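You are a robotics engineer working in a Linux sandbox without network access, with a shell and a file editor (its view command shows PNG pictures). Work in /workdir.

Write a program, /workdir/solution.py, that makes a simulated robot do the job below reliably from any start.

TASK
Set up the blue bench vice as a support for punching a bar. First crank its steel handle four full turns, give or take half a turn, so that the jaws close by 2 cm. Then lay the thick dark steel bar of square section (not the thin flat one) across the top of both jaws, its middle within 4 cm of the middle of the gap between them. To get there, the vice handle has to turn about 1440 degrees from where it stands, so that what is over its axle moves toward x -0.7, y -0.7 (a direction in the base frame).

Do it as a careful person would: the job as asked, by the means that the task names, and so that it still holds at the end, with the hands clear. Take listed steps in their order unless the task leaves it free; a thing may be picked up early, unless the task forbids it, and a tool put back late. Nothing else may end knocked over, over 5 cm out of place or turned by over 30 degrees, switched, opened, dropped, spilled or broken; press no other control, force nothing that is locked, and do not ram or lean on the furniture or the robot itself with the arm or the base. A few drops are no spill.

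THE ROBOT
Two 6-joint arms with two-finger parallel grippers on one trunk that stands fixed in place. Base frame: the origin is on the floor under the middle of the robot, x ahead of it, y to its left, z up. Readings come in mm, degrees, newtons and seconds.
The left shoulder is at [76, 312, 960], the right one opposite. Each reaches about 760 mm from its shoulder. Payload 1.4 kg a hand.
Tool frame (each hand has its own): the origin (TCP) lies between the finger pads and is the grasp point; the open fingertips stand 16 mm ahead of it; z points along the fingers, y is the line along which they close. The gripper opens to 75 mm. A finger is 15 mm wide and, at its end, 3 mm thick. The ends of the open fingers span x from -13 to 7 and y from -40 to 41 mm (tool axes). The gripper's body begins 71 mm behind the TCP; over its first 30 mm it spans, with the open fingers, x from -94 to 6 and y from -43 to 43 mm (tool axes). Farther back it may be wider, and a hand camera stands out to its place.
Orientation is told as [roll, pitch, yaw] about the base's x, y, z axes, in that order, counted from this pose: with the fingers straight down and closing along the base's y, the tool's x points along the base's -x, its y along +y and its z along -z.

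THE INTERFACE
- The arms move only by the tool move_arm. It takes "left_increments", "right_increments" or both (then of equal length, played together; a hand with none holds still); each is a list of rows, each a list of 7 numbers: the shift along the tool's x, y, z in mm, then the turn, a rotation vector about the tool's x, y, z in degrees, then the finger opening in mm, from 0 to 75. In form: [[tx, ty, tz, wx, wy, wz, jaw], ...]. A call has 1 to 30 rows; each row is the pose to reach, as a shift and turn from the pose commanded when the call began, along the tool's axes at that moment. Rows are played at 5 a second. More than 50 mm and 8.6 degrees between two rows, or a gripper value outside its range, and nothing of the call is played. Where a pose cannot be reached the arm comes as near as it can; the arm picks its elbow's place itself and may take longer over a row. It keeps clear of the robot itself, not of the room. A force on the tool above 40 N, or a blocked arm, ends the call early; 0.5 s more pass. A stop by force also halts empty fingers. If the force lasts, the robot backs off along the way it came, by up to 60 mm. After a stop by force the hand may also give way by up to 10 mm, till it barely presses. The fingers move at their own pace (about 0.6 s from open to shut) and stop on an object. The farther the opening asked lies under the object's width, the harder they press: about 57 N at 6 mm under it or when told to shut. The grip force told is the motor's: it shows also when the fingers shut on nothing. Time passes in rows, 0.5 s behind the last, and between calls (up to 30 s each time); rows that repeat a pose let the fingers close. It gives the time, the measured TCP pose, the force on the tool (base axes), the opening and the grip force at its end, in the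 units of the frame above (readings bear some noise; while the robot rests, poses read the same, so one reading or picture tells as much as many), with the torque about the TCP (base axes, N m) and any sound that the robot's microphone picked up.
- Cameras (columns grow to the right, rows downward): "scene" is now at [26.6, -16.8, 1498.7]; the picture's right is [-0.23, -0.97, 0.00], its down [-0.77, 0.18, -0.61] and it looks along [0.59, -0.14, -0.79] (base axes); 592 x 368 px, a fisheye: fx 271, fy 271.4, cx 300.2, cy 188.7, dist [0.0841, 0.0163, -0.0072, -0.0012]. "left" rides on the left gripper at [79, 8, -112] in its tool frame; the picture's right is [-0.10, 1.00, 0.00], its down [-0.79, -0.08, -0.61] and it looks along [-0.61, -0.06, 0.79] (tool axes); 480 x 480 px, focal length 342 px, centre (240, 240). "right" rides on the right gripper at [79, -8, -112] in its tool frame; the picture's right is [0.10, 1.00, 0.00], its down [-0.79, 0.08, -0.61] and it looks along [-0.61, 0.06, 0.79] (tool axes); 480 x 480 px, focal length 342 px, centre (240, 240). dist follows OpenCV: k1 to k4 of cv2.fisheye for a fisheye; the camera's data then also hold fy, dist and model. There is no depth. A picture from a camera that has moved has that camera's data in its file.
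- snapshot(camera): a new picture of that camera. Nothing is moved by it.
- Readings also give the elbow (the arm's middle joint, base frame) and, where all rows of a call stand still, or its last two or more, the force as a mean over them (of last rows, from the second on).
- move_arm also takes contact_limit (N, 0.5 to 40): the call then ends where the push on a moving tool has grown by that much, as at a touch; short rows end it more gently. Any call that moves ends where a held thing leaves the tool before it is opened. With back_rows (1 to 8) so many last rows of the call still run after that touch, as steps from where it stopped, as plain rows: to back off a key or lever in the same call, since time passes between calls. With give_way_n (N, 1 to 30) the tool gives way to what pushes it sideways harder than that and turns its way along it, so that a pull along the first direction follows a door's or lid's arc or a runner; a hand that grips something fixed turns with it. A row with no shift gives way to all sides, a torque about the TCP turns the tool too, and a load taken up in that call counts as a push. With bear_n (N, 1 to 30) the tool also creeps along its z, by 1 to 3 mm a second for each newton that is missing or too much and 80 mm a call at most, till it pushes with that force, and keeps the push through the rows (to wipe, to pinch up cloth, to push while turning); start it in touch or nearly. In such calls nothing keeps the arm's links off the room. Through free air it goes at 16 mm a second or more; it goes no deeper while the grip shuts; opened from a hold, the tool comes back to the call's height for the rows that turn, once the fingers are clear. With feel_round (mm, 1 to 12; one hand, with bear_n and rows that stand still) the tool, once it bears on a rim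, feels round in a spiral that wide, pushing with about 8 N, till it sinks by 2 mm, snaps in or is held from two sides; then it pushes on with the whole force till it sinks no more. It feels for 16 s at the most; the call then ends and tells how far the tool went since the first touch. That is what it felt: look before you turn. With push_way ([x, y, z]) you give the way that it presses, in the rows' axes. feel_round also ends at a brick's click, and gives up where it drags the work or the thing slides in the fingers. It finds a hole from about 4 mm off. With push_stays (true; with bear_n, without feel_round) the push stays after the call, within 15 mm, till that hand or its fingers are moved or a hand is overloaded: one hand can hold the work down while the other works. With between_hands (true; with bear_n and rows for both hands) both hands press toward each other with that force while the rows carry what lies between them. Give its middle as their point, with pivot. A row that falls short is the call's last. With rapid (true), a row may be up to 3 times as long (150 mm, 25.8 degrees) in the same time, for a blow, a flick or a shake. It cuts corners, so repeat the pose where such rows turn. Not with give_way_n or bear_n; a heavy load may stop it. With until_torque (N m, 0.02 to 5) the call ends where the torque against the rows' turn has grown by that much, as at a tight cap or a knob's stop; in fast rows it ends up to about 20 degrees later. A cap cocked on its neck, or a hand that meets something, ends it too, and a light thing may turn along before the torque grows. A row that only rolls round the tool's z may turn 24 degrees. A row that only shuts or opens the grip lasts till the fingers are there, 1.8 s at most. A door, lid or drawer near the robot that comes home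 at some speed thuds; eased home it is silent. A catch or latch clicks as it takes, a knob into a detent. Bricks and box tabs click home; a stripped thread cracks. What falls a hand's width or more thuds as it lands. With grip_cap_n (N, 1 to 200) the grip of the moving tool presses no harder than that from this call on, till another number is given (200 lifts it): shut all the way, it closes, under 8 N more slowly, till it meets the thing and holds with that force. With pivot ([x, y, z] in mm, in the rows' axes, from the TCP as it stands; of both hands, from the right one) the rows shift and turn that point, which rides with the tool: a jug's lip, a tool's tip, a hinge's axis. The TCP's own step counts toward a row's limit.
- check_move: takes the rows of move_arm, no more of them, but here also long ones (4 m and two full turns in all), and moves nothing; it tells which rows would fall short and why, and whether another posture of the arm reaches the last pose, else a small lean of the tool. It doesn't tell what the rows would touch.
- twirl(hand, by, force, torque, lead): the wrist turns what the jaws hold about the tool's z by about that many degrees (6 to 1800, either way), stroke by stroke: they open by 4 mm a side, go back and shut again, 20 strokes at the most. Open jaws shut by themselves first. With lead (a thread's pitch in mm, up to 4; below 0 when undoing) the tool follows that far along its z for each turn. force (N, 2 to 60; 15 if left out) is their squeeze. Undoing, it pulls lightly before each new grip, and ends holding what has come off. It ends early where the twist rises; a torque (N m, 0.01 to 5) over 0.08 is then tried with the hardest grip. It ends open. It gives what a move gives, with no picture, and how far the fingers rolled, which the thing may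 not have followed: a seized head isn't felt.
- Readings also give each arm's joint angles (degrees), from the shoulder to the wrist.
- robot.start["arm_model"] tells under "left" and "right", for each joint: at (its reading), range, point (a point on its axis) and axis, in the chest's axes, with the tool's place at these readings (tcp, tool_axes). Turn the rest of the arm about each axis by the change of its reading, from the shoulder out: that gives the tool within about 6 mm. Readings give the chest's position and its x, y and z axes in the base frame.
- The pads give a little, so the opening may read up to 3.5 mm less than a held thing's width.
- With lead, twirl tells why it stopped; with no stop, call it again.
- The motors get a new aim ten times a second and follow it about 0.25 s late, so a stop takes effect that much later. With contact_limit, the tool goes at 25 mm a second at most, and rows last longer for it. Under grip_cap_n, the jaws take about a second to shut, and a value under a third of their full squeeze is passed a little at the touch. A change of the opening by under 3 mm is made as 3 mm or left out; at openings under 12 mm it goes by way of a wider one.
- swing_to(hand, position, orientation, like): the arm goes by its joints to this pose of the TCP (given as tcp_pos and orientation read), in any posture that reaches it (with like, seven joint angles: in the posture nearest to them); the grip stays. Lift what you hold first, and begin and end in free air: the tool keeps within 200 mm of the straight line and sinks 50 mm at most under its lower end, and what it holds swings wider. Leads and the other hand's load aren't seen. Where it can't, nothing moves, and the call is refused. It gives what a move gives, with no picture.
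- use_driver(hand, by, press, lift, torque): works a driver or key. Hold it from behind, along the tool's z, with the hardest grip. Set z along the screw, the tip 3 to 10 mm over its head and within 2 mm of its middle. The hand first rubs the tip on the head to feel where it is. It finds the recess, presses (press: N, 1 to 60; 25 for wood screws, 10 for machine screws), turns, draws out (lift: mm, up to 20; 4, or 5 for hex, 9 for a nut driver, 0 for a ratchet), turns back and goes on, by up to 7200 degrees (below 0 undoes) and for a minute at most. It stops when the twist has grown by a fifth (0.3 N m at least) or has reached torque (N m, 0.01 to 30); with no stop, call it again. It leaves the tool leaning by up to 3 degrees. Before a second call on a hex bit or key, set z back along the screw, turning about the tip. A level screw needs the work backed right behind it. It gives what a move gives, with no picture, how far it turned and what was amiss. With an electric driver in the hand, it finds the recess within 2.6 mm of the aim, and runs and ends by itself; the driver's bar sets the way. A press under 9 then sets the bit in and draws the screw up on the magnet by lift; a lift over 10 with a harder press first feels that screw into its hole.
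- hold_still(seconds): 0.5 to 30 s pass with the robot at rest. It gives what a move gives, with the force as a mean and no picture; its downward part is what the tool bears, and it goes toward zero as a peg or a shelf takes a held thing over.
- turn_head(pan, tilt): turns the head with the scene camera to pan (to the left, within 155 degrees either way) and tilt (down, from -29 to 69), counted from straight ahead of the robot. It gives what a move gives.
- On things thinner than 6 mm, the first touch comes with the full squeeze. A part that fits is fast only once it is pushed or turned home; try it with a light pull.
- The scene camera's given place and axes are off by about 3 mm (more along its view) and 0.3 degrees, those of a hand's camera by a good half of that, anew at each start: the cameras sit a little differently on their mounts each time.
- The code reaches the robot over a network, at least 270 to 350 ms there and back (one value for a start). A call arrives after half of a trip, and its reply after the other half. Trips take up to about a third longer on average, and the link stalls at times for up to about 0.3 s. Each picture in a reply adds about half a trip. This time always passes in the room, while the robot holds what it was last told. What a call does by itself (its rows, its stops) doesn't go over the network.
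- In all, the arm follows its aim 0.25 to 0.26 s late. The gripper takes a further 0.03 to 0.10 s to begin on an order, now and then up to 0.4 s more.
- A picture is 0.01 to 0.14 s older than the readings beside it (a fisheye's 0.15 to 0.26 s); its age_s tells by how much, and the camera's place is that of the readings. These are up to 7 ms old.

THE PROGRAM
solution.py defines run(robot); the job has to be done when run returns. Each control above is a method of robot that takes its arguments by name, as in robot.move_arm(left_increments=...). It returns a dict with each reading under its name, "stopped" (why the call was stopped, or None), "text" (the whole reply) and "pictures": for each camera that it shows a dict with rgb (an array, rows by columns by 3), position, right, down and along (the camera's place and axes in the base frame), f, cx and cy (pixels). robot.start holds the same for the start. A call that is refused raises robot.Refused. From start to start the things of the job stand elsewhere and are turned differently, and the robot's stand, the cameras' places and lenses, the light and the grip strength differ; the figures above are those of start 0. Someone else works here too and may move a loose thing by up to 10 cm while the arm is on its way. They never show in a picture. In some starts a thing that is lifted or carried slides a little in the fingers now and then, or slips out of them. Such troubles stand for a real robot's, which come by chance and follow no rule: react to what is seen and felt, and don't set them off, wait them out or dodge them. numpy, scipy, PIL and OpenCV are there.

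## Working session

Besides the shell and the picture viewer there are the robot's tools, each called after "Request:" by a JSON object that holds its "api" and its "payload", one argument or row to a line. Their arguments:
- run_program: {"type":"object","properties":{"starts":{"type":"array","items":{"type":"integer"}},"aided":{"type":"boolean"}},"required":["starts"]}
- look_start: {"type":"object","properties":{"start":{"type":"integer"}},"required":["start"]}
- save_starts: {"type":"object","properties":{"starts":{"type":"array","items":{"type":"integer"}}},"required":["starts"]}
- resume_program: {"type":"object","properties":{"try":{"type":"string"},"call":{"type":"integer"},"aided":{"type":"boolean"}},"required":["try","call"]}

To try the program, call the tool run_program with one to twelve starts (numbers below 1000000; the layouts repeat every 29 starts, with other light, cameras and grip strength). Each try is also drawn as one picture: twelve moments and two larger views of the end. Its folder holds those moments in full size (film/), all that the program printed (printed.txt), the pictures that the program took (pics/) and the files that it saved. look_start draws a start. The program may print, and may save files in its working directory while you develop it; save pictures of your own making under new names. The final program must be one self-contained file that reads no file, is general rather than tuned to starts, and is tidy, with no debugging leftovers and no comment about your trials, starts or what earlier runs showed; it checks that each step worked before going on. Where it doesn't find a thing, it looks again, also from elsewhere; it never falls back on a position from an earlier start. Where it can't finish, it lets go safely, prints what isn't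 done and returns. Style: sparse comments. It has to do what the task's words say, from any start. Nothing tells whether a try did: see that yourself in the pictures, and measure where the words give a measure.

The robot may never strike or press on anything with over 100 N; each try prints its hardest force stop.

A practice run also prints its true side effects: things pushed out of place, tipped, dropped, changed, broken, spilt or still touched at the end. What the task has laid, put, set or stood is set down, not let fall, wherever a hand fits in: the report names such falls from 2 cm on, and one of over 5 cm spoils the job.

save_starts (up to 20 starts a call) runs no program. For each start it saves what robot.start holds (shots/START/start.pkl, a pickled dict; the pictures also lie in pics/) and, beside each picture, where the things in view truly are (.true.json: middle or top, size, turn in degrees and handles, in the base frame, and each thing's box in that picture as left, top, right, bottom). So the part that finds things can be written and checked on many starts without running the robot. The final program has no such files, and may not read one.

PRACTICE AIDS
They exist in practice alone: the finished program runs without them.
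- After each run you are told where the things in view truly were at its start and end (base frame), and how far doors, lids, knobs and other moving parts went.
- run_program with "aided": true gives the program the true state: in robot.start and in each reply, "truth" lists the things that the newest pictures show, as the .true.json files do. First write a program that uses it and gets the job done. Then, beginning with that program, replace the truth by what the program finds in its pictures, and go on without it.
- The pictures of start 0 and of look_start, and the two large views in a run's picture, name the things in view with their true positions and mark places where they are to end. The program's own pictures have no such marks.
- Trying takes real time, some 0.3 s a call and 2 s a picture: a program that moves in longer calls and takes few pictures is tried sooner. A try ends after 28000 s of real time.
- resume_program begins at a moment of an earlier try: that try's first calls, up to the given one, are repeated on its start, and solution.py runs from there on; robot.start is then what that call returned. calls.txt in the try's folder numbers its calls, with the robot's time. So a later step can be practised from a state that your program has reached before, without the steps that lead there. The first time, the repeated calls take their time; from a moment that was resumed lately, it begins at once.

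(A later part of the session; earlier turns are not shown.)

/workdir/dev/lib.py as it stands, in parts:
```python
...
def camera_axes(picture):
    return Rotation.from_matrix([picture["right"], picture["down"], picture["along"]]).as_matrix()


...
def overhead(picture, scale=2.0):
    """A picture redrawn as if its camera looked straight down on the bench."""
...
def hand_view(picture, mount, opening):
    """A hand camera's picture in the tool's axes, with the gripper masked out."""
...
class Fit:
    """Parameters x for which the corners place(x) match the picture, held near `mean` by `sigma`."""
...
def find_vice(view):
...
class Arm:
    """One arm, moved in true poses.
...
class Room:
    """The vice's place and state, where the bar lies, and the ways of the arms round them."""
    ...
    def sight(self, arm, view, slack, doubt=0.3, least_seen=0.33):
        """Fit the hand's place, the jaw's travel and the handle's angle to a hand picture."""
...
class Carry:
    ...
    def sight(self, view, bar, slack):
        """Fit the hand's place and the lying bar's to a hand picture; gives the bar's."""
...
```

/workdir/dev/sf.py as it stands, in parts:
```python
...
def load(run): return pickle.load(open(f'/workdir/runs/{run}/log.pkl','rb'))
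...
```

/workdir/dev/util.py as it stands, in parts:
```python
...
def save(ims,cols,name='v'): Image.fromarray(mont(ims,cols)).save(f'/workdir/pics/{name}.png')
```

Request:
{"api": "run_program", "payload": {
  "starts": [3028,3029,3030,3043,3044,3031,3032,3033,3034,3035,3036,3037]
}}

```text
start 3028: the program ran to its end; ended at 215 s after 103 calls; force stops 0; side effects: none; picture: runs/023_start3028/film.png
truly, at the start (base frame, mm): vice handle middle [479.0, 172.0, 810.0], turned to -0.0 degrees (shut 0.0, open 2448.0); square steel bar middle [442.0, -112.0, 771.0], turned 88.0 degrees; vice jaw middle [540.0, 111.0, 825.0], slid to -0.0 (shut 0.0, open 34.0); work gloves middle [304.0, 729.0, 973.0], turned 35.0 degrees; top tool cabinet drawer middle [148.0, 784.0, 872.0], slid to 0.0 (shut 0.0, open 375.0); second tool cabinet drawer middle [148.0, 784.0, 779.0], slid to 0.0 (shut 0.0, open 375.0)
truly, at the end (base frame, mm): vice handle middle [493.0, 158.0, 810.0], turned to 1447.1 degrees (shut 0.0, open 2448.0); square steel bar middle [548.0, 102.0, 899.0], turned 134.0 degrees; vice jaw middle [554.0, 97.0, 825.0], slid to 20.1 (shut 0.0, open 34.0); work gloves middle [304.0, 729.0, 973.0], turned 35.0 degrees; top tool cabinet drawer middle [148.0, 784.0, 872.0], slid to 0.0 (shut 0.0, open 375.0); ear defenders middle [141.0, 919.0, 1001.0], turned -25.0 degrees; second tool cabinet drawer middle [148.0, 784.0, 779.0], slid to 0.0 (shut 0.0, open 375.0)
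truly, parts that move: vice handle turns from 0 (shut) to 2448 (open) degrees: -0 at the start, -0 to 1447.1 on the way, 1447.1 at the end; vice jaw slides from 0 (shut) to 34 (open) mm: -0 at the start, -0 to 20.1 on the way, 20.1 at the end; top tool cabinet drawer slides from 0 (shut) to 375 (open) mm: 0 at the start, 0 to 0 on the way, 0 at the end; second tool cabinet drawer slides from 0 (shut) to 375 (open) mm: 0 at the start, 0 to 0 on the way, 0 at the end
Done: the jaws are closed by 4 turns and the bar lies across them.

start 3029: the program ran to its end; ended at 278 s after 127 calls; force stops 0; side effects: none; picture: runs/023_start3029/film.png
truly, at the start (base frame, mm): vice handle middle [550.0, 172.0, 810.0], turned to -0.0 degrees (shut 0.0, open 2448.0); square steel bar middle [453.0, -282.0, 771.0], turned 0.0 degrees; vice jaw middle [610.0, 111.0, 825.0], slid to -0.0 (shut 0.0, open 34.0); work gloves middle [375.0, 729.0, 973.0], turned 35.0 degrees; top tool cabinet drawer middle [219.0, 784.0, 872.0], slid to 0.0 (shut 0.0, open 375.0); second tool cabinet drawer middle [219.0, 784.0, 779.0], slid to 0.0 (shut 0.0, open 375.0)
truly, at the end (base frame, mm): vice handle middle [564.0, 158.0, 810.0], turned to 1434.5 degrees (shut 0.0, open 2448.0); square steel bar middle [613.0, 106.0, 899.0], turned -46.0 degrees; vice jaw middle [624.0, 97.0, 825.0], slid to 19.9 (shut 0.0, open 34.0); work gloves middle [375.0, 729.0, 973.0], turned 35.0 degrees; top tool cabinet drawer middle [219.0, 784.0, 872.0], slid to 0.0 (shut 0.0, open 375.0); second tool cabinet drawer middle [219.0, 784.0, 779.0], slid to 0.0 (shut 0.0, open 375.0)
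truly, parts that move: vice handle turns from 0 (shut) to 2448 (open) degrees: -0 at the start, -0 to 1434.5 on the way, 1434.5 at the end; vice jaw slides from 0 (shut) to 34 (open) mm: -0 at the start, -0 to 19.9 on the way, 19.9 at the end; top tool cabinet drawer slides from 0 (shut) to 375 (open) mm: 0 at the start, 0 to 0 on the way, 0 at the end; second tool cabinet drawer slides from 0 (shut) to 375 (open) mm: 0 at the start, 0 to 0 on the way, 0 at the end
Done: the jaws are closed by 4 turns and the bar lies across them.

start 3030: the program ran to its end; ended at 242 s after 106 calls; force stops 0; side effects: none; picture: runs/023_start3030/film.png
truly, at the start (base frame, mm): vice handle middle [510.0, -217.0, 810.0], turned to -0.0 degrees (shut 0.0, open 2448.0); square steel bar middle [232.0, -390.0, 771.0], turned -74.0 degrees; vice jaw middle [510.0, -303.0, 825.0], slid to -0.0 (shut 0.0, open 34.0)
truly, at the end (base frame, mm): vice handle middle [510.0, -236.0, 810.0], turned to 1344.8 degrees (shut 0.0, open 2448.0); square steel bar middle [340.0, -362.0, 771.0], turned 65.0 degrees; vice jaw middle [510.0, -322.0, 825.0], slid to 18.7 (shut 0.0, open 34.0); drilled steel plate middle [295.0, -740.0, 766.0], turned -95.0 degrees
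truly, parts that move: vice handle turns from 0 (shut) to 2448 (open) degrees: -0 at the start, -0 to 1344.8 on the way, 1344.8 at the end; vice jaw slides from 0 (shut) to 34 (open) mm: -0 at the start, -0 to 18.7 on the way, 18.7 at the end
Not done: the bar isn't laid (row 13 steps farther than a row can; nothing moved).

start 3043: the program ran to its end; ended at 212 s after 102 calls; force stops 0; side effects: none; picture: runs/023_start3043/film.png
truly, at the start (base frame, mm): vice handle middle [317.0, 510.0, 810.0], turned to -0.0 degrees (shut 0.0, open 2448.0); square steel bar middle [490.0, 241.0, 771.0], turned -180.0 degrees; vice jaw middle [403.0, 510.0, 825.0], slid to -0.0 (shut 0.0, open 34.0)
truly, at the end (base frame, mm): vice handle middle [337.0, 510.0, 810.0], turned to 1452.4 degrees (shut 0.0, open 2448.0); square steel bar middle [410.0, 515.0, 899.0], turned 179.0 degrees; vice jaw middle [423.0, 510.0, 825.0], slid to 20.2 (shut 0.0, open 34.0)
truly, parts that move: vice handle turns from 0 (shut) to 2448 (open) degrees: -0 at the start, -0 to 1452.4 on the way, 1452.4 at the end; vice jaw slides from 0 (shut) to 34 (open) mm: -0 at the start, -0 to 20.2 on the way, 20.2 at the end
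Done: the jaws are closed by 4 turns and the bar lies across them.

start 3044: the program ran to its end; ended at 206 s after 100 calls; force stops 0; side effects: none; picture: runs/023_start3044/film.png
truly, at the start (base frame, mm): vice handle middle [479.0, 172.0, 810.0], turned to -0.0 degrees (shut 0.0, open 2448.0); square steel bar middle [489.0, -36.0, 771.0], turned 164.0 degrees; vice jaw middle [540.0, 111.0, 825.0], slid to -0.0 (shut 0.0, open 34.0)
truly, at the end (base frame, mm): vice handle middle [493.0, 158.0, 810.0], turned to 1440.1 degrees (shut 0.0, open 2448.0); square steel bar middle [549.0, 104.0, 899.0], turned 135.0 degrees; vice jaw middle [554.0, 97.0, 825.0], slid to 20.0 (shut 0.0, open 34.0); work gloves middle [304.0, 729.0, 973.0], turned 35.0 degrees; top tool cabinet drawer middle [148.0, 784.0, 872.0], slid to 0.0 (shut 0.0, open 375.0); ear defenders middle [141.0, 919.0, 1001.0], turned -25.0 degrees; second tool cabinet drawer middle [148.0, 784.0, 779.0], slid to 0.0 (shut 0.0, open 375.0)
truly, parts that move: vice handle turns from 0 (shut) to 2448 (open) degrees: -0 at the start, -0 to 1440.1 on the way, 1440.1 at the end; vice jaw slides from 0 (shut) to 34 (open) mm: -0 at the start, -0 to 20 on the way, 20 at the end; top tool cabinet drawer slides from 0 (shut) to 375 (open) mm: 0 at the start, 0 to 0 on the way, 0 at the end; second tool cabinet drawer slides from 0 (shut) to 375 (open) mm: 0 at the start, 0 to 0 on the way, 0 at the end
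Done: the jaws are closed by 4 turns and the bar lies across them.

start 3031: the program ran to its end; ended at 275 s after 129 calls; force stops 0; side effects: none; picture: runs/023_start3031/film.png
truly, at the start (base frame, mm): vice handle middle [549.0, 101.0, 810.0], turned to -0.0 degrees (shut 0.0, open 2448.0); square steel bar middle [534.0, -272.0, 771.0], turned -29.0 degrees; vice jaw middle [610.0, 41.0, 825.0], slid to -0.0 (shut 0.0, open 34.0); work gloves middle [375.0, 659.0, 973.0], turned 35.0 degrees; top tool cabinet drawer middle [218.0, 714.0, 872.0], slid to 0.0 (shut 0.0, open 375.0); second tool cabinet drawer middle [218.0, 714.0, 779.0], slid to 0.0 (shut 0.0, open 375.0); ear defenders middle [212.0, 849.0, 1001.0], turned -25.0 degrees; third tool cabinet drawer middle [218.0, 714.0, 685.0], slid to 0.0 (shut 0.0, open 375.0)
truly, at the end (base frame, mm): vice handle middle [564.0, 87.0, 810.0], turned to 1436.5 degrees (shut 0.0, open 2448.0); square steel bar middle [621.0, 34.0, 899.0], turned -45.0 degrees; vice jaw middle [624.0, 26.0, 825.0], slid to 20.0 (shut 0.0, open 34.0); work gloves middle [375.0, 659.0, 973.0], turned 35.0 degrees; top tool cabinet drawer middle [218.0, 714.0, 872.0], slid to 0.0 (shut 0.0, open 375.0); second tool cabinet drawer middle [218.0, 714.0, 779.0], slid to 0.0 (shut 0.0, open 375.0); third tool cabinet drawer middle [218.0, 714.0, 685.0], slid to 0.0 (shut 0.0, open 375.0)
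truly, parts that move: vice handle turns from 0 (shut) to 2448 (open) degrees: -0 at the start, -0 to 1436.5 on the way, 1436.5 at the end; vice jaw slides from 0 (shut) to 34 (open) mm: -0 at the start, -0 to 20 on the way, 20 at the end; top tool cabinet drawer slides from 0 (shut) to 375 (open) mm: 0 at the start, 0 to 0 on the way, 0 at the end; second tool cabinet drawer slides from 0 (shut) to 375 (open) mm: 0 at the start, 0 to 0 on the way, 0 at the end; third tool cabinet drawer slides from 0 (shut) to 375 (open) mm: 0 at the start, 0 to 0 on the way, 0 at the end
Done: the jaws are closed by 4 turns and the bar lies across them.

start 3032: the program ran to its end; ended at 276 s after 131 calls; force stops 0; side effects: none; picture: runs/023_start3032/film.png
truly, at the start (base frame, mm): vice handle middle [585.0, 137.0, 810.0], turned to -0.0 degrees (shut 0.0, open 2448.0); square steel bar middle [588.0, -160.0, 771.0], turned -15.0 degrees; vice jaw middle [646.0, 76.0, 825.0], slid to -0.0 (shut 0.0, open 34.0)
truly, at the end (base frame, mm): vice handle middle [599.0, 123.0, 810.0], turned to 1437.8 degrees (shut 0.0, open 2448.0); square steel bar middle [652.0, 66.0, 899.0], turned -46.0 degrees; vice jaw middle [660.0, 62.0, 825.0], slid to 20.0 (shut 0.0, open 34.0); work gloves middle [410.0, 694.0, 973.0], turned 35.0 degrees; top tool cabinet drawer middle [254.0, 749.0, 872.0], slid to 0.0 (shut 0.0, open 375.0); second tool cabinet drawer middle [254.0, 749.0, 779.0], slid to 0.0 (shut 0.0, open 375.0)
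truly, parts that move: vice handle turns from 0 (shut) to 2448 (open) degrees: -0 at the start, -0 to 1437.8 on the way, 1437.8 at the end; vice jaw slides from 0 (shut) to 34 (open) mm: -0 at the start, -0 to 20 on the way, 20 at the end; top tool cabinet drawer slides from 0 (shut) to 375 (open) mm: 0 at the start, 0 to 0 on the way, 0 at the end; second tool cabinet drawer slides from 0 (shut) to 375 (open) mm: 0 at the start, 0 to 0 on the way, 0 at the end
Done: the jaws are closed by 4 turns and the bar lies across them.

start 3033: the program ran to its end; ended at 219 s after 105 calls; force stops 0; side effects: none; picture: runs/023_start3033/film.png
truly, at the start (base frame, mm): vice handle middle [549.0, 172.0, 810.0], turned to -0.0 degrees (shut 0.0, open 2448.0); square steel bar middle [572.0, -41.0, 771.0], turned -12.0 degrees; vice jaw middle [610.0, 111.0, 825.0], slid to -0.0 (shut 0.0, open 34.0)
truly, at the end (base frame, mm): vice handle middle [564.0, 158.0, 810.0], turned to 1435.0 degrees (shut 0.0, open 2448.0); square steel bar middle [621.0, 106.0, 899.0], turned -46.0 degrees; vice jaw middle [624.0, 97.0, 825.0], slid to 19.9 (shut 0.0, open 34.0); work gloves middle [375.0, 730.0, 973.0], turned 35.0 degrees; top tool cabinet drawer middle [218.0, 784.0, 872.0], slid to 0.0 (shut 0.0, open 375.0); second tool cabinet drawer middle [218.0, 784.0, 779.0], slid to 0.0 (shut 0.0, open 375.0)
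truly, parts that move: vice handle turns from 0 (shut) to 2448 (open) degrees: -0 at the start, -0 to 1435 on the way, 1435 at the end; vice jaw slides from 0 (shut) to 34 (open) mm: -0 at the start, -0 to 19.9 on the way, 19.9 at the end; top tool cabinet drawer slides from 0 (shut) to 375 (open) mm: 0 at the start, 0 to 0 on the way, 0 at the end; second tool cabinet drawer slides from 0 (shut) to 375 (open) mm: 0 at the start, 0 to 0 on the way, 0 at the end
Done: the jaws are closed by 4 turns and the bar lies across them.

start 3034: the program ran to its end; ended at 272 s after 126 calls; force stops 0; side effects: none; picture: runs/023_start3034/film.png
truly, at the start (base frame, mm): vice handle middle [514.0, 137.0, 810.0], turned to -0.0 degrees (shut 0.0, open 2448.0); square steel bar middle [513.0, -223.0, 771.0], turned 117.0 degrees; vice jaw middle [575.0, 76.0, 825.0], slid to -0.0 (shut 0.0, open 34.0); work gloves middle [339.0, 694.0, 973.0], turned 35.0 degrees; top tool cabinet drawer middle [183.0, 749.0, 872.0], slid to 0.0 (shut 0.0, open 375.0); second tool cabinet drawer middle [183.0, 749.0, 779.0], slid to 0.0 (shut 0.0, open 375.0)
truly, at the end (base frame, mm): vice handle middle [528.0, 122.0, 810.0], turned to 1437.8 degrees (shut 0.0, open 2448.0); square steel bar middle [581.0, 69.0, 899.0], turned 135.0 degrees; vice jaw middle [589.0, 62.0, 825.0], slid to 20.0 (shut 0.0, open 34.0); work gloves middle [339.0, 694.0, 973.0], turned 35.0 degrees; top tool cabinet drawer middle [183.0, 749.0, 872.0], slid to 0.0 (shut 0.0, open 375.0); ear defenders middle [176.0, 884.0, 1001.0], turned -25.0 degrees; second tool cabinet drawer middle [183.0, 749.0, 779.0], slid to 0.0 (shut 0.0, open 375.0)
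truly, parts that move: vice handle turns from 0 (shut) to 2448 (open) degrees: -0 at the start, -0 to 1437.8 on the way, 1437.8 at the end; vice jaw slides from 0 (shut) to 34 (open) mm: -0 at the start, -0 to 20 on the way, 20 at the end; top tool cabinet drawer slides from 0 (shut) to 375 (open) mm: 0 at the start, 0 to 0 on the way, 0 at the end; second tool cabinet drawer slides from 0 (shut) to 375 (open) mm: 0 at the start, 0 to 0 on the way, 0 at the end
Done: the jaws are closed by 4 turns and the bar lies across them.

start 3035: the program ran to its end; ended at 298 s after 134 calls; force stops 0; side effects: none; picture: runs/023_start3035/film.png
truly, at the start (base frame, mm): vice handle middle [585.0, 207.0, 810.0], turned to -0.0 degrees (shut 0.0, open 2448.0); square steel bar middle [663.0, -8.0, 771.0], turned 128.0 degrees; vice jaw middle [646.0, 146.0, 825.0], slid to -0.0 (shut 0.0, open 34.0)
truly, at the end (base frame, mm): vice handle middle [599.0, 193.0, 810.0], turned to 1434.9 degrees (shut 0.0, open 2448.0); square steel bar middle [654.0, 144.0, 899.0], turned 136.0 degrees; vice jaw middle [660.0, 132.0, 825.0], slid to 19.9 (shut 0.0, open 34.0); work gloves middle [410.0, 765.0, 973.0], turned 35.0 degrees; top tool cabinet drawer middle [254.0, 820.0, 872.0], slid to 0.0 (shut 0.0, open 375.0)
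truly, parts that move: vice handle turns from 0 (shut) to 2448 (open) degrees: -0 at the start, -0 to 1434.9 on the way, 1434.9 at the end; vice jaw slides from 0 (shut) to 34 (open) mm: -0 at the start, -0 to 19.9 on the way, 19.9 at the end; top tool cabinet drawer slides from 0 (shut) to 375 (open) mm: 0 at the start, 0 to 0 on the way, 0 at the end; second tool cabinet drawer slides from 0 (shut) to 375 (open) mm: 0 at the start, 0 to 0 on the way, 0 at the end
Done: the jaws are closed by 4 turns and the bar lies across them.

start 3036: the program ran to its end; ended at 276 s after 130 calls; force stops 0; side effects: none; picture: runs/023_start3036/film.png
truly, at the start (base frame, mm): vice handle middle [585.0, 137.0, 810.0], turned to -0.0 degrees (shut 0.0, open 2448.0); square steel bar middle [545.0, -206.0, 771.0], turned 4.0 degrees; vice jaw middle [646.0, 76.0, 825.0], slid to -0.0 (shut 0.0, open 34.0); work gloves middle [410.0, 694.0, 973.0], turned 35.0 degrees; top tool cabinet drawer middle [254.0, 749.0, 872.0], slid to 0.0 (shut 0.0, open 375.0); second tool cabinet drawer middle [254.0, 749.0, 779.0], slid to 0.0 (shut 0.0, open 375.0); third tool cabinet drawer middle [254.0, 749.0, 685.0], slid to 0.0 (shut 0.0, open 375.0)
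truly, at the end (base frame, mm): vice handle middle [599.0, 123.0, 810.0], turned to 1433.8 degrees (shut 0.0, open 2448.0); square steel bar middle [658.0, 68.0, 899.0], turned -45.0 degrees; vice jaw middle [660.0, 62.0, 825.0], slid to 19.9 (shut 0.0, open 34.0); work gloves middle [410.0, 694.0, 973.0], turned 35.0 degrees; top tool cabinet drawer middle [254.0, 749.0, 872.0], slid to 0.0 (shut 0.0, open 375.0); ear defenders middle [247.0, 884.0, 1001.0], turned -25.0 degrees; second tool cabinet drawer middle [254.0, 749.0, 779.0], slid to 0.0 (shut 0.0, open 375.0)
truly, parts that move: vice handle turns from 0 (shut) to 2448 (open) degrees: -0 at the start, -0 to 1433.8 on the way, 1433.8 at the end; vice jaw slides from 0 (shut) to 34 (open) mm: -0 at the start, -0 to 19.9 on the way, 19.9 at the end; top tool cabinet drawer slides from 0 (shut) to 375 (open) mm: 0 at the start, 0 to 0 on the way, 0 at the end; second tool cabinet drawer slides from 0 (shut) to 375 (open) mm: 0 at the start, 0 to 0 on the way, 0 at the end; third tool cabinet drawer slides from 0 (shut) to 375 (open) mm: 0 at the start, 0 to 0 on the way, 0 at the end
Done: the jaws are closed by 4 turns and the bar lies across them.

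start 3037: the program ran to its end; ended at 278 s after 134 calls; force stops 0; side effects: none; picture: runs/023_start3037/film.png
truly, at the start (base frame, mm): vice handle middle [549.0, 172.0, 810.0], turned to -0.0 degrees (shut 0.0, open 2448.0); square steel bar middle [512.0, -211.0, 771.0], turned 103.0 degrees; vice jaw middle [610.0, 111.0, 825.0], slid to -0.0 (shut 0.0, open 34.0)
truly, at the end (base frame, mm): vice handle middle [564.0, 158.0, 810.0], turned to 1444.9 degrees (shut 0.0, open 2448.0); square steel bar middle [618.0, 104.0, 899.0], turned 135.0 degrees; vice jaw middle [624.0, 97.0, 825.0], slid to 20.1 (shut 0.0, open 34.0); work gloves middle [375.0, 730.0, 973.0], turned 35.0 degrees; top tool cabinet drawer middle [218.0, 784.0, 872.0], slid to 0.0 (shut 0.0, open 375.0); second tool cabinet drawer middle [218.0, 784.0, 779.0], slid to 0.0 (shut 0.0, open 375.0)
truly, parts that move: vice handle turns from 0 (shut) to 2448 (open) degrees: -0 at the start, -0 to 1444.9 on the way, 1444.9 at the end; vice jaw slides from 0 (shut) to 34 (open) mm: -0 at the start, -0 to 20.1 on the way, 20.1 at the end; top tool cabinet drawer slides from 0 (shut) to 375 (open) mm: 0 at the start, 0 to 0 on the way, 0 at the end; second tool cabinet drawer slides from 0 (shut) to 375 (open) mm: 0 at the start, 0 to 0 on the way, 0 at the end
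Done: the jaws are closed by 4 turns and the bar lies across them.
```

View /workdir/runs/023_start3030/film.png

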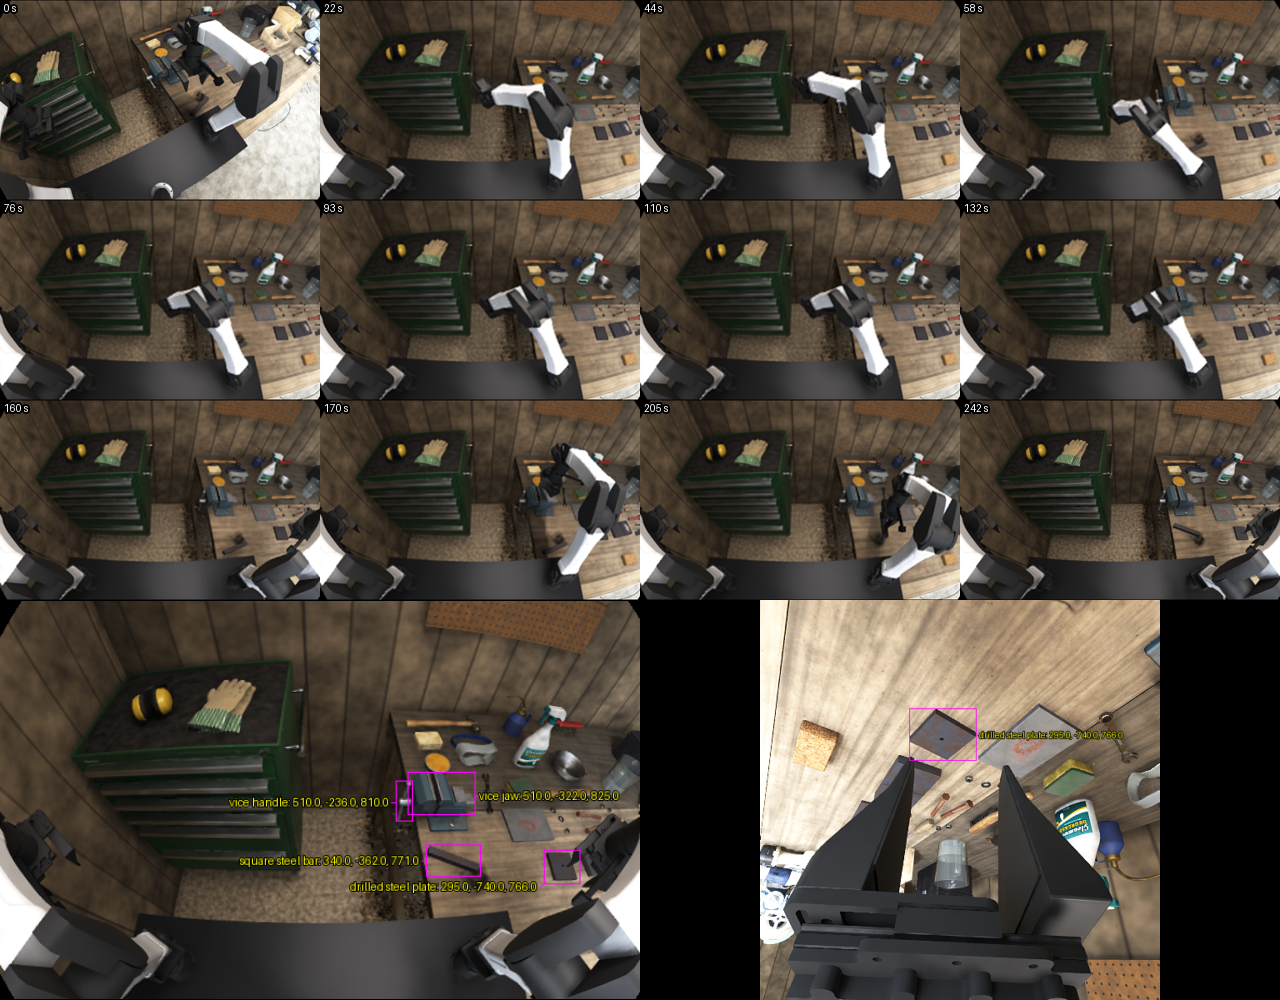

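```bash
cd /workdir && ls runs/023_start3030 runs/023_start3030/pics && cat runs/023_start3030/printed.txt && cut -c1-200 runs/023_start3030/calls.txt | head -120; cat dev/build.sh; cat dev/calls.py
```

```text
runs/023_start3030:
calls.txt
film
film.png
pics
printed.txt
solution.py

runs/023_start3030/pics:
000_left.json
000_left.png
000_right.json
000_right.png
000_scene.json
000_scene.png
005_scene.json
005_scene.png
008_right.json
008_right.png
011_right.json
011_right.png
014_right.json
014_right.png
017_right.json
017_right.png
020_right.json
020_right.png
091_right.json
091_right.png
093_right.json
093_right.png
098_scene.json
098_scene.png
101_right.json
101_right.png
104_right.json
104_right.png
107_right.json
107_right.png
116_right.json
116_right.png
122_right.json
122_right.png
125_right.json
125_right.png
Not done: the bar isn't laid (row 13 steps farther than a row can; nothing moved).
1 3.5 s move_arm
2 7.0 s move_arm
3 8.6 s turn_head
4 8.9 s snapshot
5 22.1 s move_arm
6 22.4 s snapshot
7 30.6 s move_arm
8 30.9 s snapshot
9 37.6 s move_arm
10 37.9 s snapshot
11 43.6 s move_arm
12 43.8 s snapshot
13 52.6 s move_arm
14 52.9 s snapshot
15 58.3 s move_arm
16 59.3 s move_arm
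17 60.3 s move_arm
18 61.9 s move_arm
19 63.3 s move_arm
20 64.8 s move_arm
21 66.2 s move_arm
22 67.6 s move_arm
23 69.0 s move_arm
24 70.4 s move_arm
25 71.8 s move_arm
26 73.3 s move_arm
27 74.7 s move_arm
28 76.1 s move_arm
29 77.5 s move_arm
30 79.0 s move_arm
31 80.4 s move_arm
32 81.8 s move_arm
33 83.2 s move_arm
34 84.7 s move_arm
35 86.1 s move_arm
36 87.5 s move_arm
37 88.9 s move_arm
38 90.3 s move_arm
39 91.9 s move_arm
40 93.3 s move_arm
41 94.7 s move_arm
42 96.1 s move_arm
43 97.6 s move_arm
44 99.0 s move_arm
45 100.4 s move_arm
46 101.8 s move_arm
47 103.2 s move_arm
48 104.7 s move_arm
49 106.0 s move_arm
50 107.5 s move_arm
51 108.8 s move_arm
52 110.3 s move_arm
53 111.7 s move_arm
54 113.2 s move_arm
55 114.6 s move_arm
56 116.0 s move_arm
57 117.4 s move_arm
58 119.0 s move_arm
59 120.4 s move_arm
60 121.8 s move_arm
61 123.2 s move_arm
62 124.6 s move_arm
63 126.0 s move_arm
64 127.4 s move_arm
65 128.8 s move_arm
66 130.2 s move_arm
67 131.6 s move_arm
68 133.0 s move_arm
69 136.6 s move_arm
70 140.0 s move_arm
71 140.3 s snapshot
72 147.2 s move_arm
73 147.5 s snapshot
74 159.8 s move_arm
75 161.0 s turn_head
76 161.3 s snapshot
77 169.9 s move_arm
78 170.2 s snapshot
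79 180.3 s move_arm
80 180.6 s snapshot
81 183.5 s move_arm
82 184.5 s move_arm
83 184.8 s snapshot
84 186.2 s move_arm
85 187.2 s move_arm
86 191.0 s move_arm
87 192.0 s move_arm
88 193.2 s move_arm
89 194.6 s move_arm
90 196.8 s move_arm
91 197.1 s snapshot
92 205.2 s move_arm
93 212.0 s move_arm
94 217.2 s move_arm
95 217.5 s snapshot
96 225.3 s move_arm
97 225.5 s snapshot
98 227.4 s move_arm
99 228.4 s move_arm
100 230.6 s move_arm
101 232.0 s move_arm
102 233.0 s move_arm
103 234.4 s move_arm
104 236.8 s move_arm
105 242.1 s move_arm
#!/bin/bash
cd /workdir; cat src/[0-8]*.py > dev/lib.py; cat dev/lib.py ${1:-src/90_run.py} dev/harness.py > solution.py
import pickle,numpy as np,sys
np.set_printoptions(precision=1,suppress=True,linewidth=200)
s,L,F=pickle.load(open(f'/workdir/runs/{sys.argv[1]}/log.pkl','rb')); side=sys.argv[2]
L=[l for l in L if l[0]!='miss']
for i in range(int(sys.argv[3])-1,int(sys.argv[4])):
    n,kw,r=L[i]
    if n=='move_arm': print(i+1,len(kw.get(side+'_increments',[])),r.get('time'),r.get(side+'_tcp_pos'),r.get(side+'_orientation'),r.get(side+'_force'),r.get(side+'_opening'),r.get(side+'_joint angles'),'STOP' if r.get('stopped') else '')
```

```bash
cd /workdir && bash dev/build.sh && cat dev/harness.py
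```

```text
import pickle
np.set_printoptions(precision=1, suppress=True, linewidth=200)
LOG=[]; TRUTH={}; FITS=[]; OUT=open('trace.txt','w'); STATE={}
def say(*a): print('[%d]'%STATE.get('n',0),*a,file=OUT); OUT.flush()
class Proxy:
    def __init__(self,robot): self._r=robot; self.start=robot.start; self.Refused=robot.Refused; self.n=0
    def __getattr__(self,name):
        def call(**kw):
            r=getattr(self._r,name)(**kw); self.n+=1; STATE['n']=self.n
            for t in r.get('truth',[]): TRUTH[t['name']]=t
            LOG.append((name,kw,r))
            extra=[l for l in r['text'].split('\n') if not l.startswith(('time','left_','right_','chest','head pan','taken','left joints allow','right joints allow','stops so'))]
            if extra: print('NOTE call',self.n,' | '.join(extra)[:200]); say('NOTE',' | '.join(extra)[:300])
            return r
        return call
def now():
    b=TRUTH.get('square steel bar')
    return [TRUTH[k]['now'] for k in ('vice handle','vice jaw') if k in TRUTH]+([b['centre'],b['yaw'],b['tilt']] if b else [])
MISS=[]
def TRACE(c,miss,force): MISS.append(np.r_[c.angle,miss,force[1:],(now() or [0])[0]])
TRACE2=say
def wrapm(cls,name,after):
    f=getattr(cls,name)
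    def g(self,*a,**k):
        r=f(self,*a,**k); after(self,r,*a,**k); return r
    setattr(cls,name,g)
def SHOW(tag,fit):
    if fit is None: say(tag,'NONE'); return
    say(tag,'#%d'%len(FITS),fit.x,'e%.2f c%.2f s%.2f sc%.2f'%(fit.edges,fit.contrast,fit.seen,fit.score),now())
    v=fit.view; FITS.append((tag,len(LOG),v.rgb,v.axes,v.position,v.f,v.centre,v.clear>0.5,v.local(fit.place(fit.x)),fit.shape is VICE))
_retried=Fit.retried
def retried(s,c): STATE['fit']=_retried(s,c); return STATE['fit']
Fit.retried=retried
wrapm(Room,'sight',lambda s,r,*a,**k:SHOW('vice' if r else 'vice REJECTED',STATE['fit']))
_fv=find_vice
def find_vice(v): r=_fv(v); SHOW('head vice',r); return r
_pm=plan_move
def plan_move(room,*a):
    r=_pm(room,*a); say('plan',r[0].side,'hold',r[2][0],'lean %.0f'%np.degrees(np.arcsin(r[2][1][0,2])),'q',*r[0].reach(*r[1]),'to',room.local(r[3][0][0][:3]),'%.0f'%(r[3][0][0][3]-room.yaw)); return r
wrapm(Crank,'__init__',lambda s,r,*a:say('stance',s.arm.side,100*s.room.axes.T@s.R@FINGER_FORWARD[0],100*s.room.axes.T@s.R@X))
wrapm(Arm,'settle',lambda s,r,p,R,*a,**k:say('settle',r,'miss',p-s.pose[0],rotvec(R@s.pose[1].T),'sag',s.sag,s.droop,'err',s.shift,rotvec(s.twist)))
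wrapm(Arm,'grip',lambda s,r,j:say('grip',j,s.opening,s.pose[0]))
def pushed(s,r,*a):
    M=np.array(MISS[2:] or [np.zeros(7)]); say('push',r,'n',len(MISS),'angle %.0f'%s.room.angle,'miss min',M[:,1:4].min(0),'max',M[:,1:4].max(0),'force',M[:,4:6].min(0),M[:,4:6].max(0),now())
    if not r: say('\n',np.array(MISS[-6:]))
    LOG.append(('miss',None,list(MISS))); MISS.clear()
wrapm(Crank,'push',pushed)
_run=run
def run(robot):
    try: _run(Proxy(robot))
    finally: pickle.dump((robot.start,LOG,FITS),open('log.pkl','wb'))
```

Request:
{"api": "run_program", "payload": {
  "starts": [3030],
  "aided": true
}}

```text
start 3030: the program ran to its end; ended at 224 s after 100 calls; force stops 0; side effects: none; picture: runs/024_start3030/film.png
truly, at the start (base frame, mm): vice handle middle [510.0, -217.0, 810.0], turned to -0.0 degrees (shut 0.0, open 2448.0); square steel bar middle [232.0, -390.0, 771.0], turned -74.0 degrees; vice jaw middle [510.0, -303.0, 825.0], slid to -0.0 (shut 0.0, open 34.0)
truly, at the end (base frame, mm): vice handle middle [510.0, -237.0, 810.0], turned to 1444.5 degrees (shut 0.0, open 2448.0); square steel bar middle [514.0, -305.0, 899.0], turned -91.0 degrees; vice jaw middle [510.0, -323.0, 825.0], slid to 20.1 (shut 0.0, open 34.0); drilled steel plate middle [295.0, -740.0, 766.0], turned -95.0 degrees
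truly, parts that move: vice handle turns from 0 (shut) to 2448 (open) degrees: -0 at the start, -0 to 1444.5 on the way, 1444.5 at the end; vice jaw slides from 0 (shut) to 34 (open) mm: -0 at the start, -0 to 20.1 on the way, 20.1 at the end
Done: the jaws are closed by 4 turns and the bar lies across them.
```

```bash
cd /workdir && cat runs/024_start3030/trace.txt | cut -c1-260; cat runs/023_start3030/pics/008_right.json; python - <<'E'
from PIL import Image
import glob
fs=[f'runs/023_start3030/pics/{n}_right.png' for n in ('008','011','014','017','020','091','093','116','122')]
im=Image.new('RGB',(480*3,480*3))
for i,f in enumerate(fs): im.paste(Image.open(f),(480*(i%3),480*(i//3)))
im.save('/tmp/a.png')
E
```

```text
[4] head vice #0 [ 514.2 -231.9  -89.2] e0.69 c0.39 s1.00 sc0.88 [-0.0, -0.0, [232.0, -390.0, 771.0], -74.0, 0]
[4] stance right [ 93.2  33.9 -13.1] [ 55.9 -52.4  64.3]
[6] vice #1 [ 0.1 -0.9  0.1  4.3 -2.   2.2  0.5  0. ] e0.77 c0.35 s0.79 sc0.95 [-0.0, -0.0, [232.0, -390.0, 771.0], -74.0, 0]
[8] vice #2 [-0.4 -0.7  0.2 -0.4  2.9  1.4  0.5 -0.3] e0.70 c0.30 s0.87 sc0.85 [-0.0, -0.0, [232.0, -390.0, 771.0], -74.0, 0]
[10] vice #3 [ 0.  -0.1 -0.1  2.1 -1.3 -2.1  0.4  0.3] e0.71 c0.40 s0.62 sc0.91 [-0.0, -0.0, [232.0, -390.0, 771.0], -74.0, 0]
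[13] settle True miss [0.8 1.2 1.8] [ 0.3 -0.5  0.1] sag [ 2.9 -0.1  5.9] [ 0.3 -0.4  0.1] err [ 6.  -0.4  1.6] [-0.3 -1.8  0.2]
[65] push True n 50 angle 1442 miss min [-4.3 -7.4 -7.9] max [4.3 4.6 8.2] force [1.4 1.9] [3.8 4.5] [1444.5, 20.1, [232.0, -390.0, 771.0], -74.0, 0]
[67] vice #4 [  -0.4    0.4   -0.1   -2.1    2.7    2.1   20.6 1445.3] e0.68 c0.29 s0.89 sc0.83 [1444.5, 20.1, [232.0, -390.0, 771.0], -74.0, 0]
[69] vice #5 [   0.6    0.7   -0.1   -0.1   -4.9   -2.9   20.7 1444.7] e0.73 c0.34 s0.86 sc0.91 [1444.5, 20.1, [232.0, -390.0, 771.0], -74.0, 0]
[72] head bar #6 [ 447.7 -290.4  -47. ] e0.41 c0.00 s1.00 sc0.41 [1444.5, 20.1, [232.0, -390.0, 771.0], -74.0, 0]
[72] head bar #7 [ 235.7 -389.7  -74. ] e0.76 c1.27 s1.00 sc1.05 [1444.5, 20.1, [232.0, -390.0, 771.0], -74.0, 0]
[72] plan right hold [-15.   -0.    6.5] lean 0 q [-32.6  10.2   0.  146.7  23.1  90.   41.4] 28.315755614755744 to [74.6  0.  89. ] 0
[74] vice #8 [  -0.6    2.    -1.6    2.    -2.    -0.4   20.7 1446.4] e0.72 c0.38 s0.67 sc0.91 [1444.5, 20.1, [232.0, -390.0, 771.0], -74.0, 0]
[76] bar #9 [   7.    -0.    -0.3    5.1   -3.1    5.5  233.5 -388.3  -73.6] e0.83 c1.14 s1.00 sc1.11 [1444.5, 20.1, [232.0, -390.0, 771.0], -74.0, 0]
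[78] settle True miss [-0.2  0.2 -2. ] [-0.7 -0.  -0.1] sag [0. 0. 0.] [0. 0. 0.] err [ 7.1 -5.1  5.1] [ 6.5  2.  -1.8]
[79] bar #10 [  -0.7    0.    -0.1   -0.5    1.2    0.7  234.4 -390.6  -73.1] e0.80 c1.11 s1.00 sc1.09 [1444.5, 20.1, [232.0, -390.0, 771.0], -74.0, 0]
[80] settle True miss [ 1.8 -1.6 -1.6] [-0.1 -0.1  0. ] sag [0. 0. 0.] [0. 0. 0.] err [ 6.6 -3.9  5.7] [ 5.8  2.  -1.9]
[84] grip 0.0 21.8 [ 231.5 -376.7  783.2]
[86] hold #11 [ 0.5  5.2 -0.1  6.8 -0.9 -0.9] e0.92 c0.00 s0.44 sc0.91 [1444.5, 20.1, [229.0, -387.0, 818.0], -74.0, 1]
[90] hold #12 [-0.8  5.3 -0.3  6.4 -1.2  0.9] e0.92 c0.00 s0.44 sc0.91 [1444.5, 20.1, [506.0, -309.0, 950.0], 90.0, 6]
[92] settle True miss [0.3 0.1 2.1] [-0.1 -0.4  0.3] sag [-0.  -2.4  4.9] [-0.6 -0.6 -0.4] err [ 2.  -2.  -0.4] [-0.6  2.  -1.6]
[94] down 0 [-1.8 -0.9 -0.4]
[96] grip 46.0 45.8 [ 518.9 -285.8  910.3]
[99] bar #13 [   0.5    0.8   -0.1    0.    -1.5    1.5  513.4 -306.   -89.8] e0.79 c0.00 s0.85 sc0.79 [1444.5, 20.1, [514.0, -305.0, 899.0], -91.0, 0]
[99] vice #14 [   0.1   -1.9    0.2    3.5    3.3   -1.    20.5 1444.9] e0.67 c0.43 s0.64 sc0.87 [1444.5, 20.1, [514.0, -305.0, 899.0], -91.0, 0]
[99] inspect [ 519.3 -302.4  900.1] -89.68962082278779 -0.20296183385073618
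{"position": [379.6, -150.7, 1063.8], "right": [-0.6613, -0.3922, -0.6394], "down": [-0.1917, 0.9125, -0.3614], "along": [0.7253, -0.1164, -0.6786], "f": 341.5, "cx": 240.0, "cy": 240.0, "age_s": 0.109}
```

View /tmp/a.png

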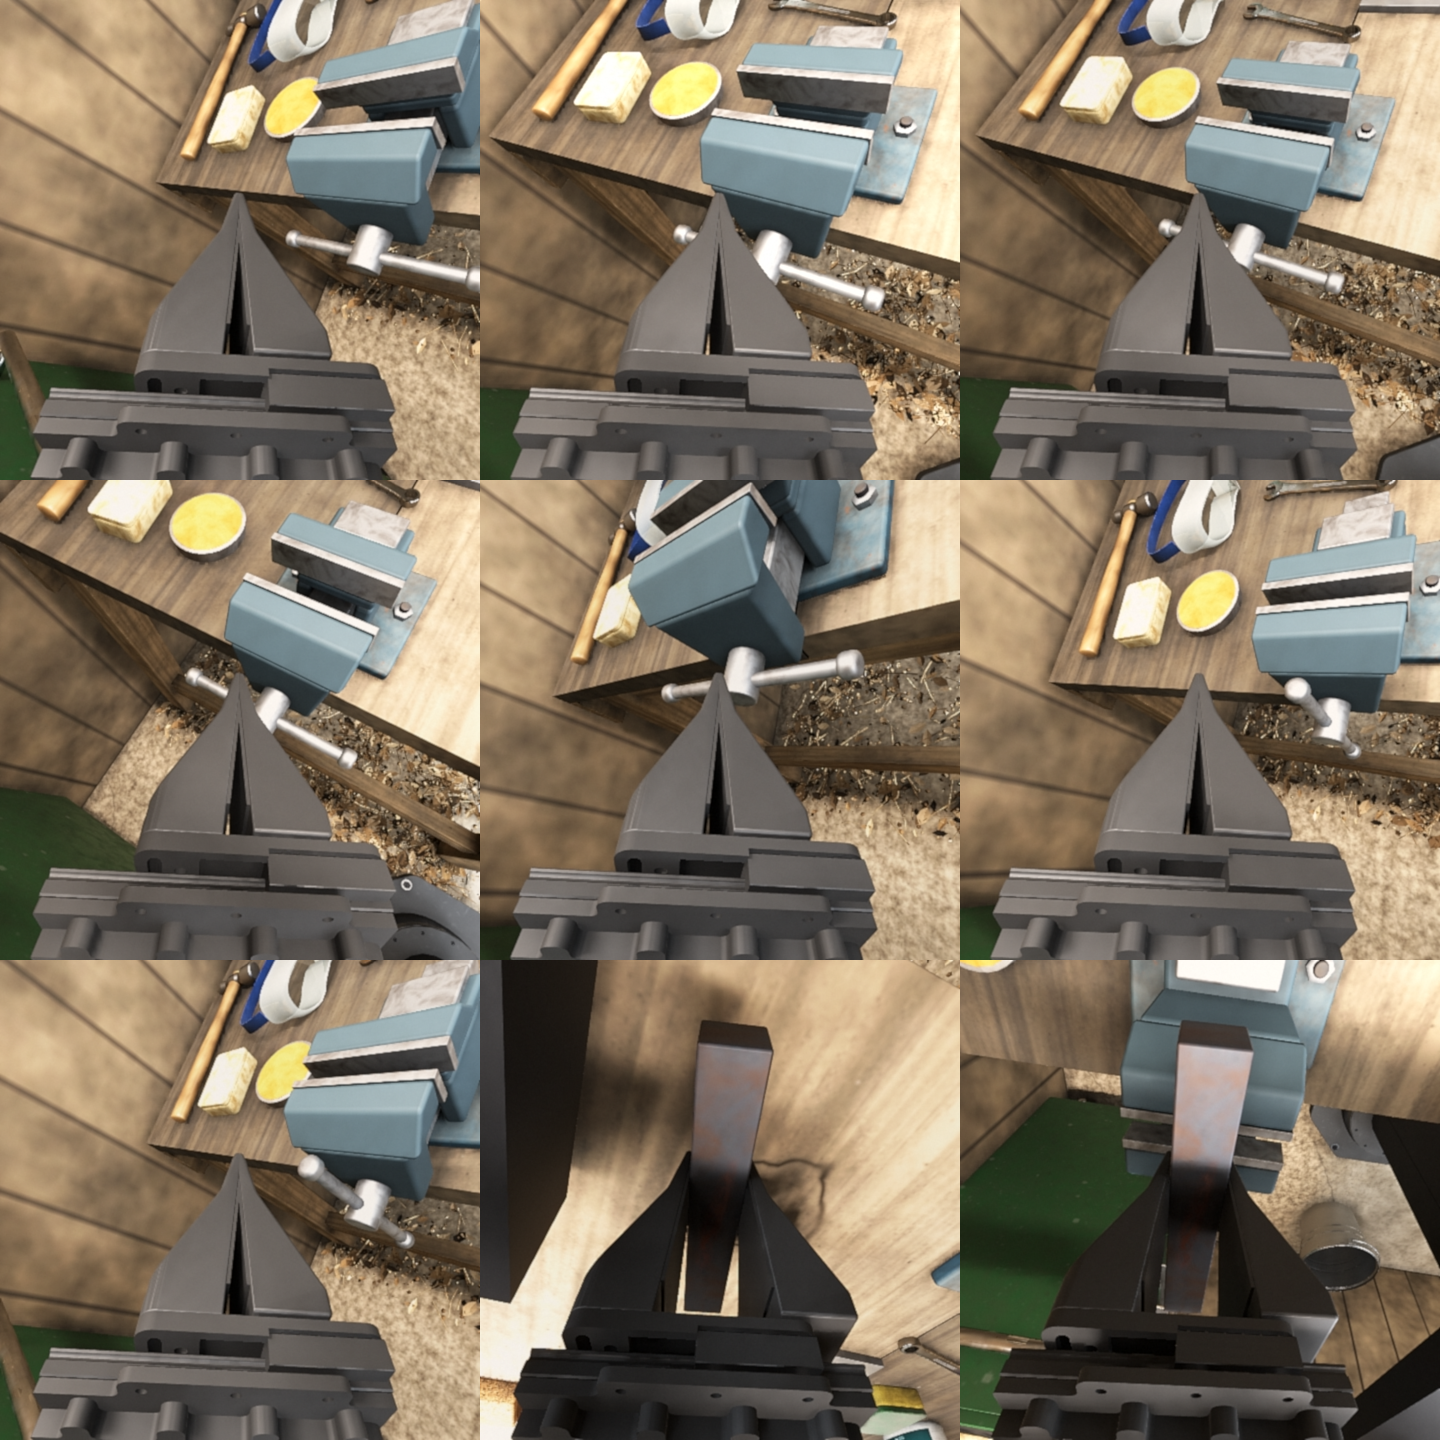

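```bash
cd /workdir && cat > dev/replay.py <<'E'
import sys,json,pickle,glob,numpy as np
from PIL import Image
sys.path.insert(0,'/workdir/dev')
import importlib
S=importlib.import_module(sys.argv[1])
np.set_printoptions(precision=1,suppress=True,linewidth=200)
run='runs/023_start3030'
def pic(n):
    d=json.load(open(f'{run}/pics/{n}.json')); d['rgb']=np.array(Image.open(f'{run}/pics/{n}.png').convert('RGB')); return d
start,L,F=pickle.load(open('runs/024_start3030/log.pkl','rb'))
class Rb: pass
rb=Rb(); rb.start=start
arm=S.Arm(rb,'right')
fit=S.find_vice(S.overhead(pic('005_scene'))); print(fit.x,fit.edges)
room=S.Room(*fit.x)
def at(n,opening=0):
    d=pic(n); R=S.camera_axes(d).T@arm.mount[0]; arm.R=R; arm.p=np.array(d['position'])-R@arm.mount[1]
    return S.hand_view(d,arm.mount,opening)
for n in ('008','011','014','017'):
    v=at(n+'_right')
    f=room.sight(arm,v,1.0,doubt=8.0)
    print(n,None if not f else (f.x,round(f.edges,3),round(f.seen,2),round(f.score,3)))
    if f:
        for a in range(0,180,15):
            x=f.x.copy(); x[7]=a
            g=S.Fit(v,S.VICE,f.place,x,f.mean,f.sigma,f.spreads); print('   ',a,g.x[6:],round(g.edges,3),round(g.seen,2),round(g.score,3))
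E
python dev/replay.py final_v3
```

```text
[ 514.8 -232.   -89.3] 0.6882339766257985
008 (array([ 0.1, -0.9, -0. ,  4.5, -0.3,  1.5,  0.4,  0.1]), np.float64(0.76), np.float64(0.82), np.float64(0.943))
    0 [0.4 0.1] 0.76 0.82 0.943
    15 [0.4 0.1] 0.76 0.82 0.942
    30 [ 0.3 38.9] 0.682 0.84 0.876
    45 [ 0.4 47.9] 0.696 0.83 0.891
    60 [ 0.4 55.6] 0.694 0.84 0.889
    75 [ 0.4 77.8] 0.701 0.83 0.894
    90 [ 0.3 89. ] 0.71 0.83 0.9
    105 [  0.2 105.9] 0.71 0.83 0.891
    120 [  0.4 119.5] 0.717 0.83 0.895
    135 [  0.3 136.1] 0.717 0.83 0.899
    150 [  0.2 150. ] 0.703 0.84 0.892
    165 [  0.5 169.2] 0.699 0.83 0.883
011 (array([ -0.5,  -0.7,   0.1,   0.4,   1.7,   0.7,   0.4, -43. ]), np.float64(0.691), np.float64(0.88), np.float64(0.855))
    0 [ 0.4 -0.3] 0.695 0.87 0.854
    15 [ 0.4 13.3] 0.662 0.88 0.826
    30 [ 0.5 31.7] 0.659 0.89 0.828
    45 [ 0.4 40.1] 0.659 0.89 0.828
    60 [ 0.4 59.1] 0.668 0.88 0.834
    75 [ 0.5 68.1] 0.686 0.86 0.849
    90 [ 0.4 90.7] 0.692 0.86 0.85
    105 [  0.4 104.9] 0.672 0.9 0.827
    120 [  0.4 118.6] 0.678 0.89 0.832
    135 [  0.4 136.6] 0.691 0.88 0.853
    150 [  0.5 149.7] 0.683 0.87 0.844
    165 [  0.5 174.6] 0.688 0.86 0.846
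014 (array([ 0. , -0.2, -0.2,  0.4, -1.4,  0.8,  0.5, 80.2]), np.float64(0.722), np.float64(0.87), np.float64(0.881))
    0 [ 0.5 -0.3] 0.72 0.87 0.878
    15 [ 0.5 -0.1] 0.72 0.87 0.878
    30 [ 0.5 33.7] 0.685 0.89 0.86
    45 [ 0.5 36.6] 0.687 0.89 0.862
    60 [ 0.5 57.4] 0.688 0.88 0.859
    75 [ 0.5 76.5] 0.717 0.87 0.876
    90 [ 0.5 83.4] 0.726 0.86 0.885
    105 [  0.5 103.2] 0.697 0.89 0.85
    120 [  0.5 119.5] 0.696 0.89 0.848
    135 [  0.4 138.7] 0.711 0.88 0.871
    150 [  0.5 148.1] 0.705 0.87 0.866
    165 [  0.5 179.6] 0.721 0.87 0.877
017 (array([-0.2,  0.4, -0. , -2.3,  1. , -0.3,  0.2, 74.9]), np.float64(0.758), np.float64(0.88), np.float64(0.906))
    0 [ 0.3 -0. ] 0.752 0.92 0.901
    15 [0.3 0. ] 0.752 0.92 0.902
    30 [ 0.2 32.8] 0.713 0.91 0.875
    45 [ 0.2 41.3] 0.72 0.91 0.88
    60 [ 0.2 55.7] 0.73 0.89 0.886
    75 [ 0.2 70.7] 0.756 0.88 0.906
    90 [ 0.2 89. ] 0.751 0.89 0.897
    105 [  0.2 109.2] 0.733 0.91 0.878
    120 [  0.1 123.7] 0.744 0.9 0.895
    135 [  0.2 136.5] 0.746 0.9 0.898
    150 [  0.2 146.5] 0.736 0.89 0.888
    165 [  0.3 179.9] 0.752 0.92 0.899
```

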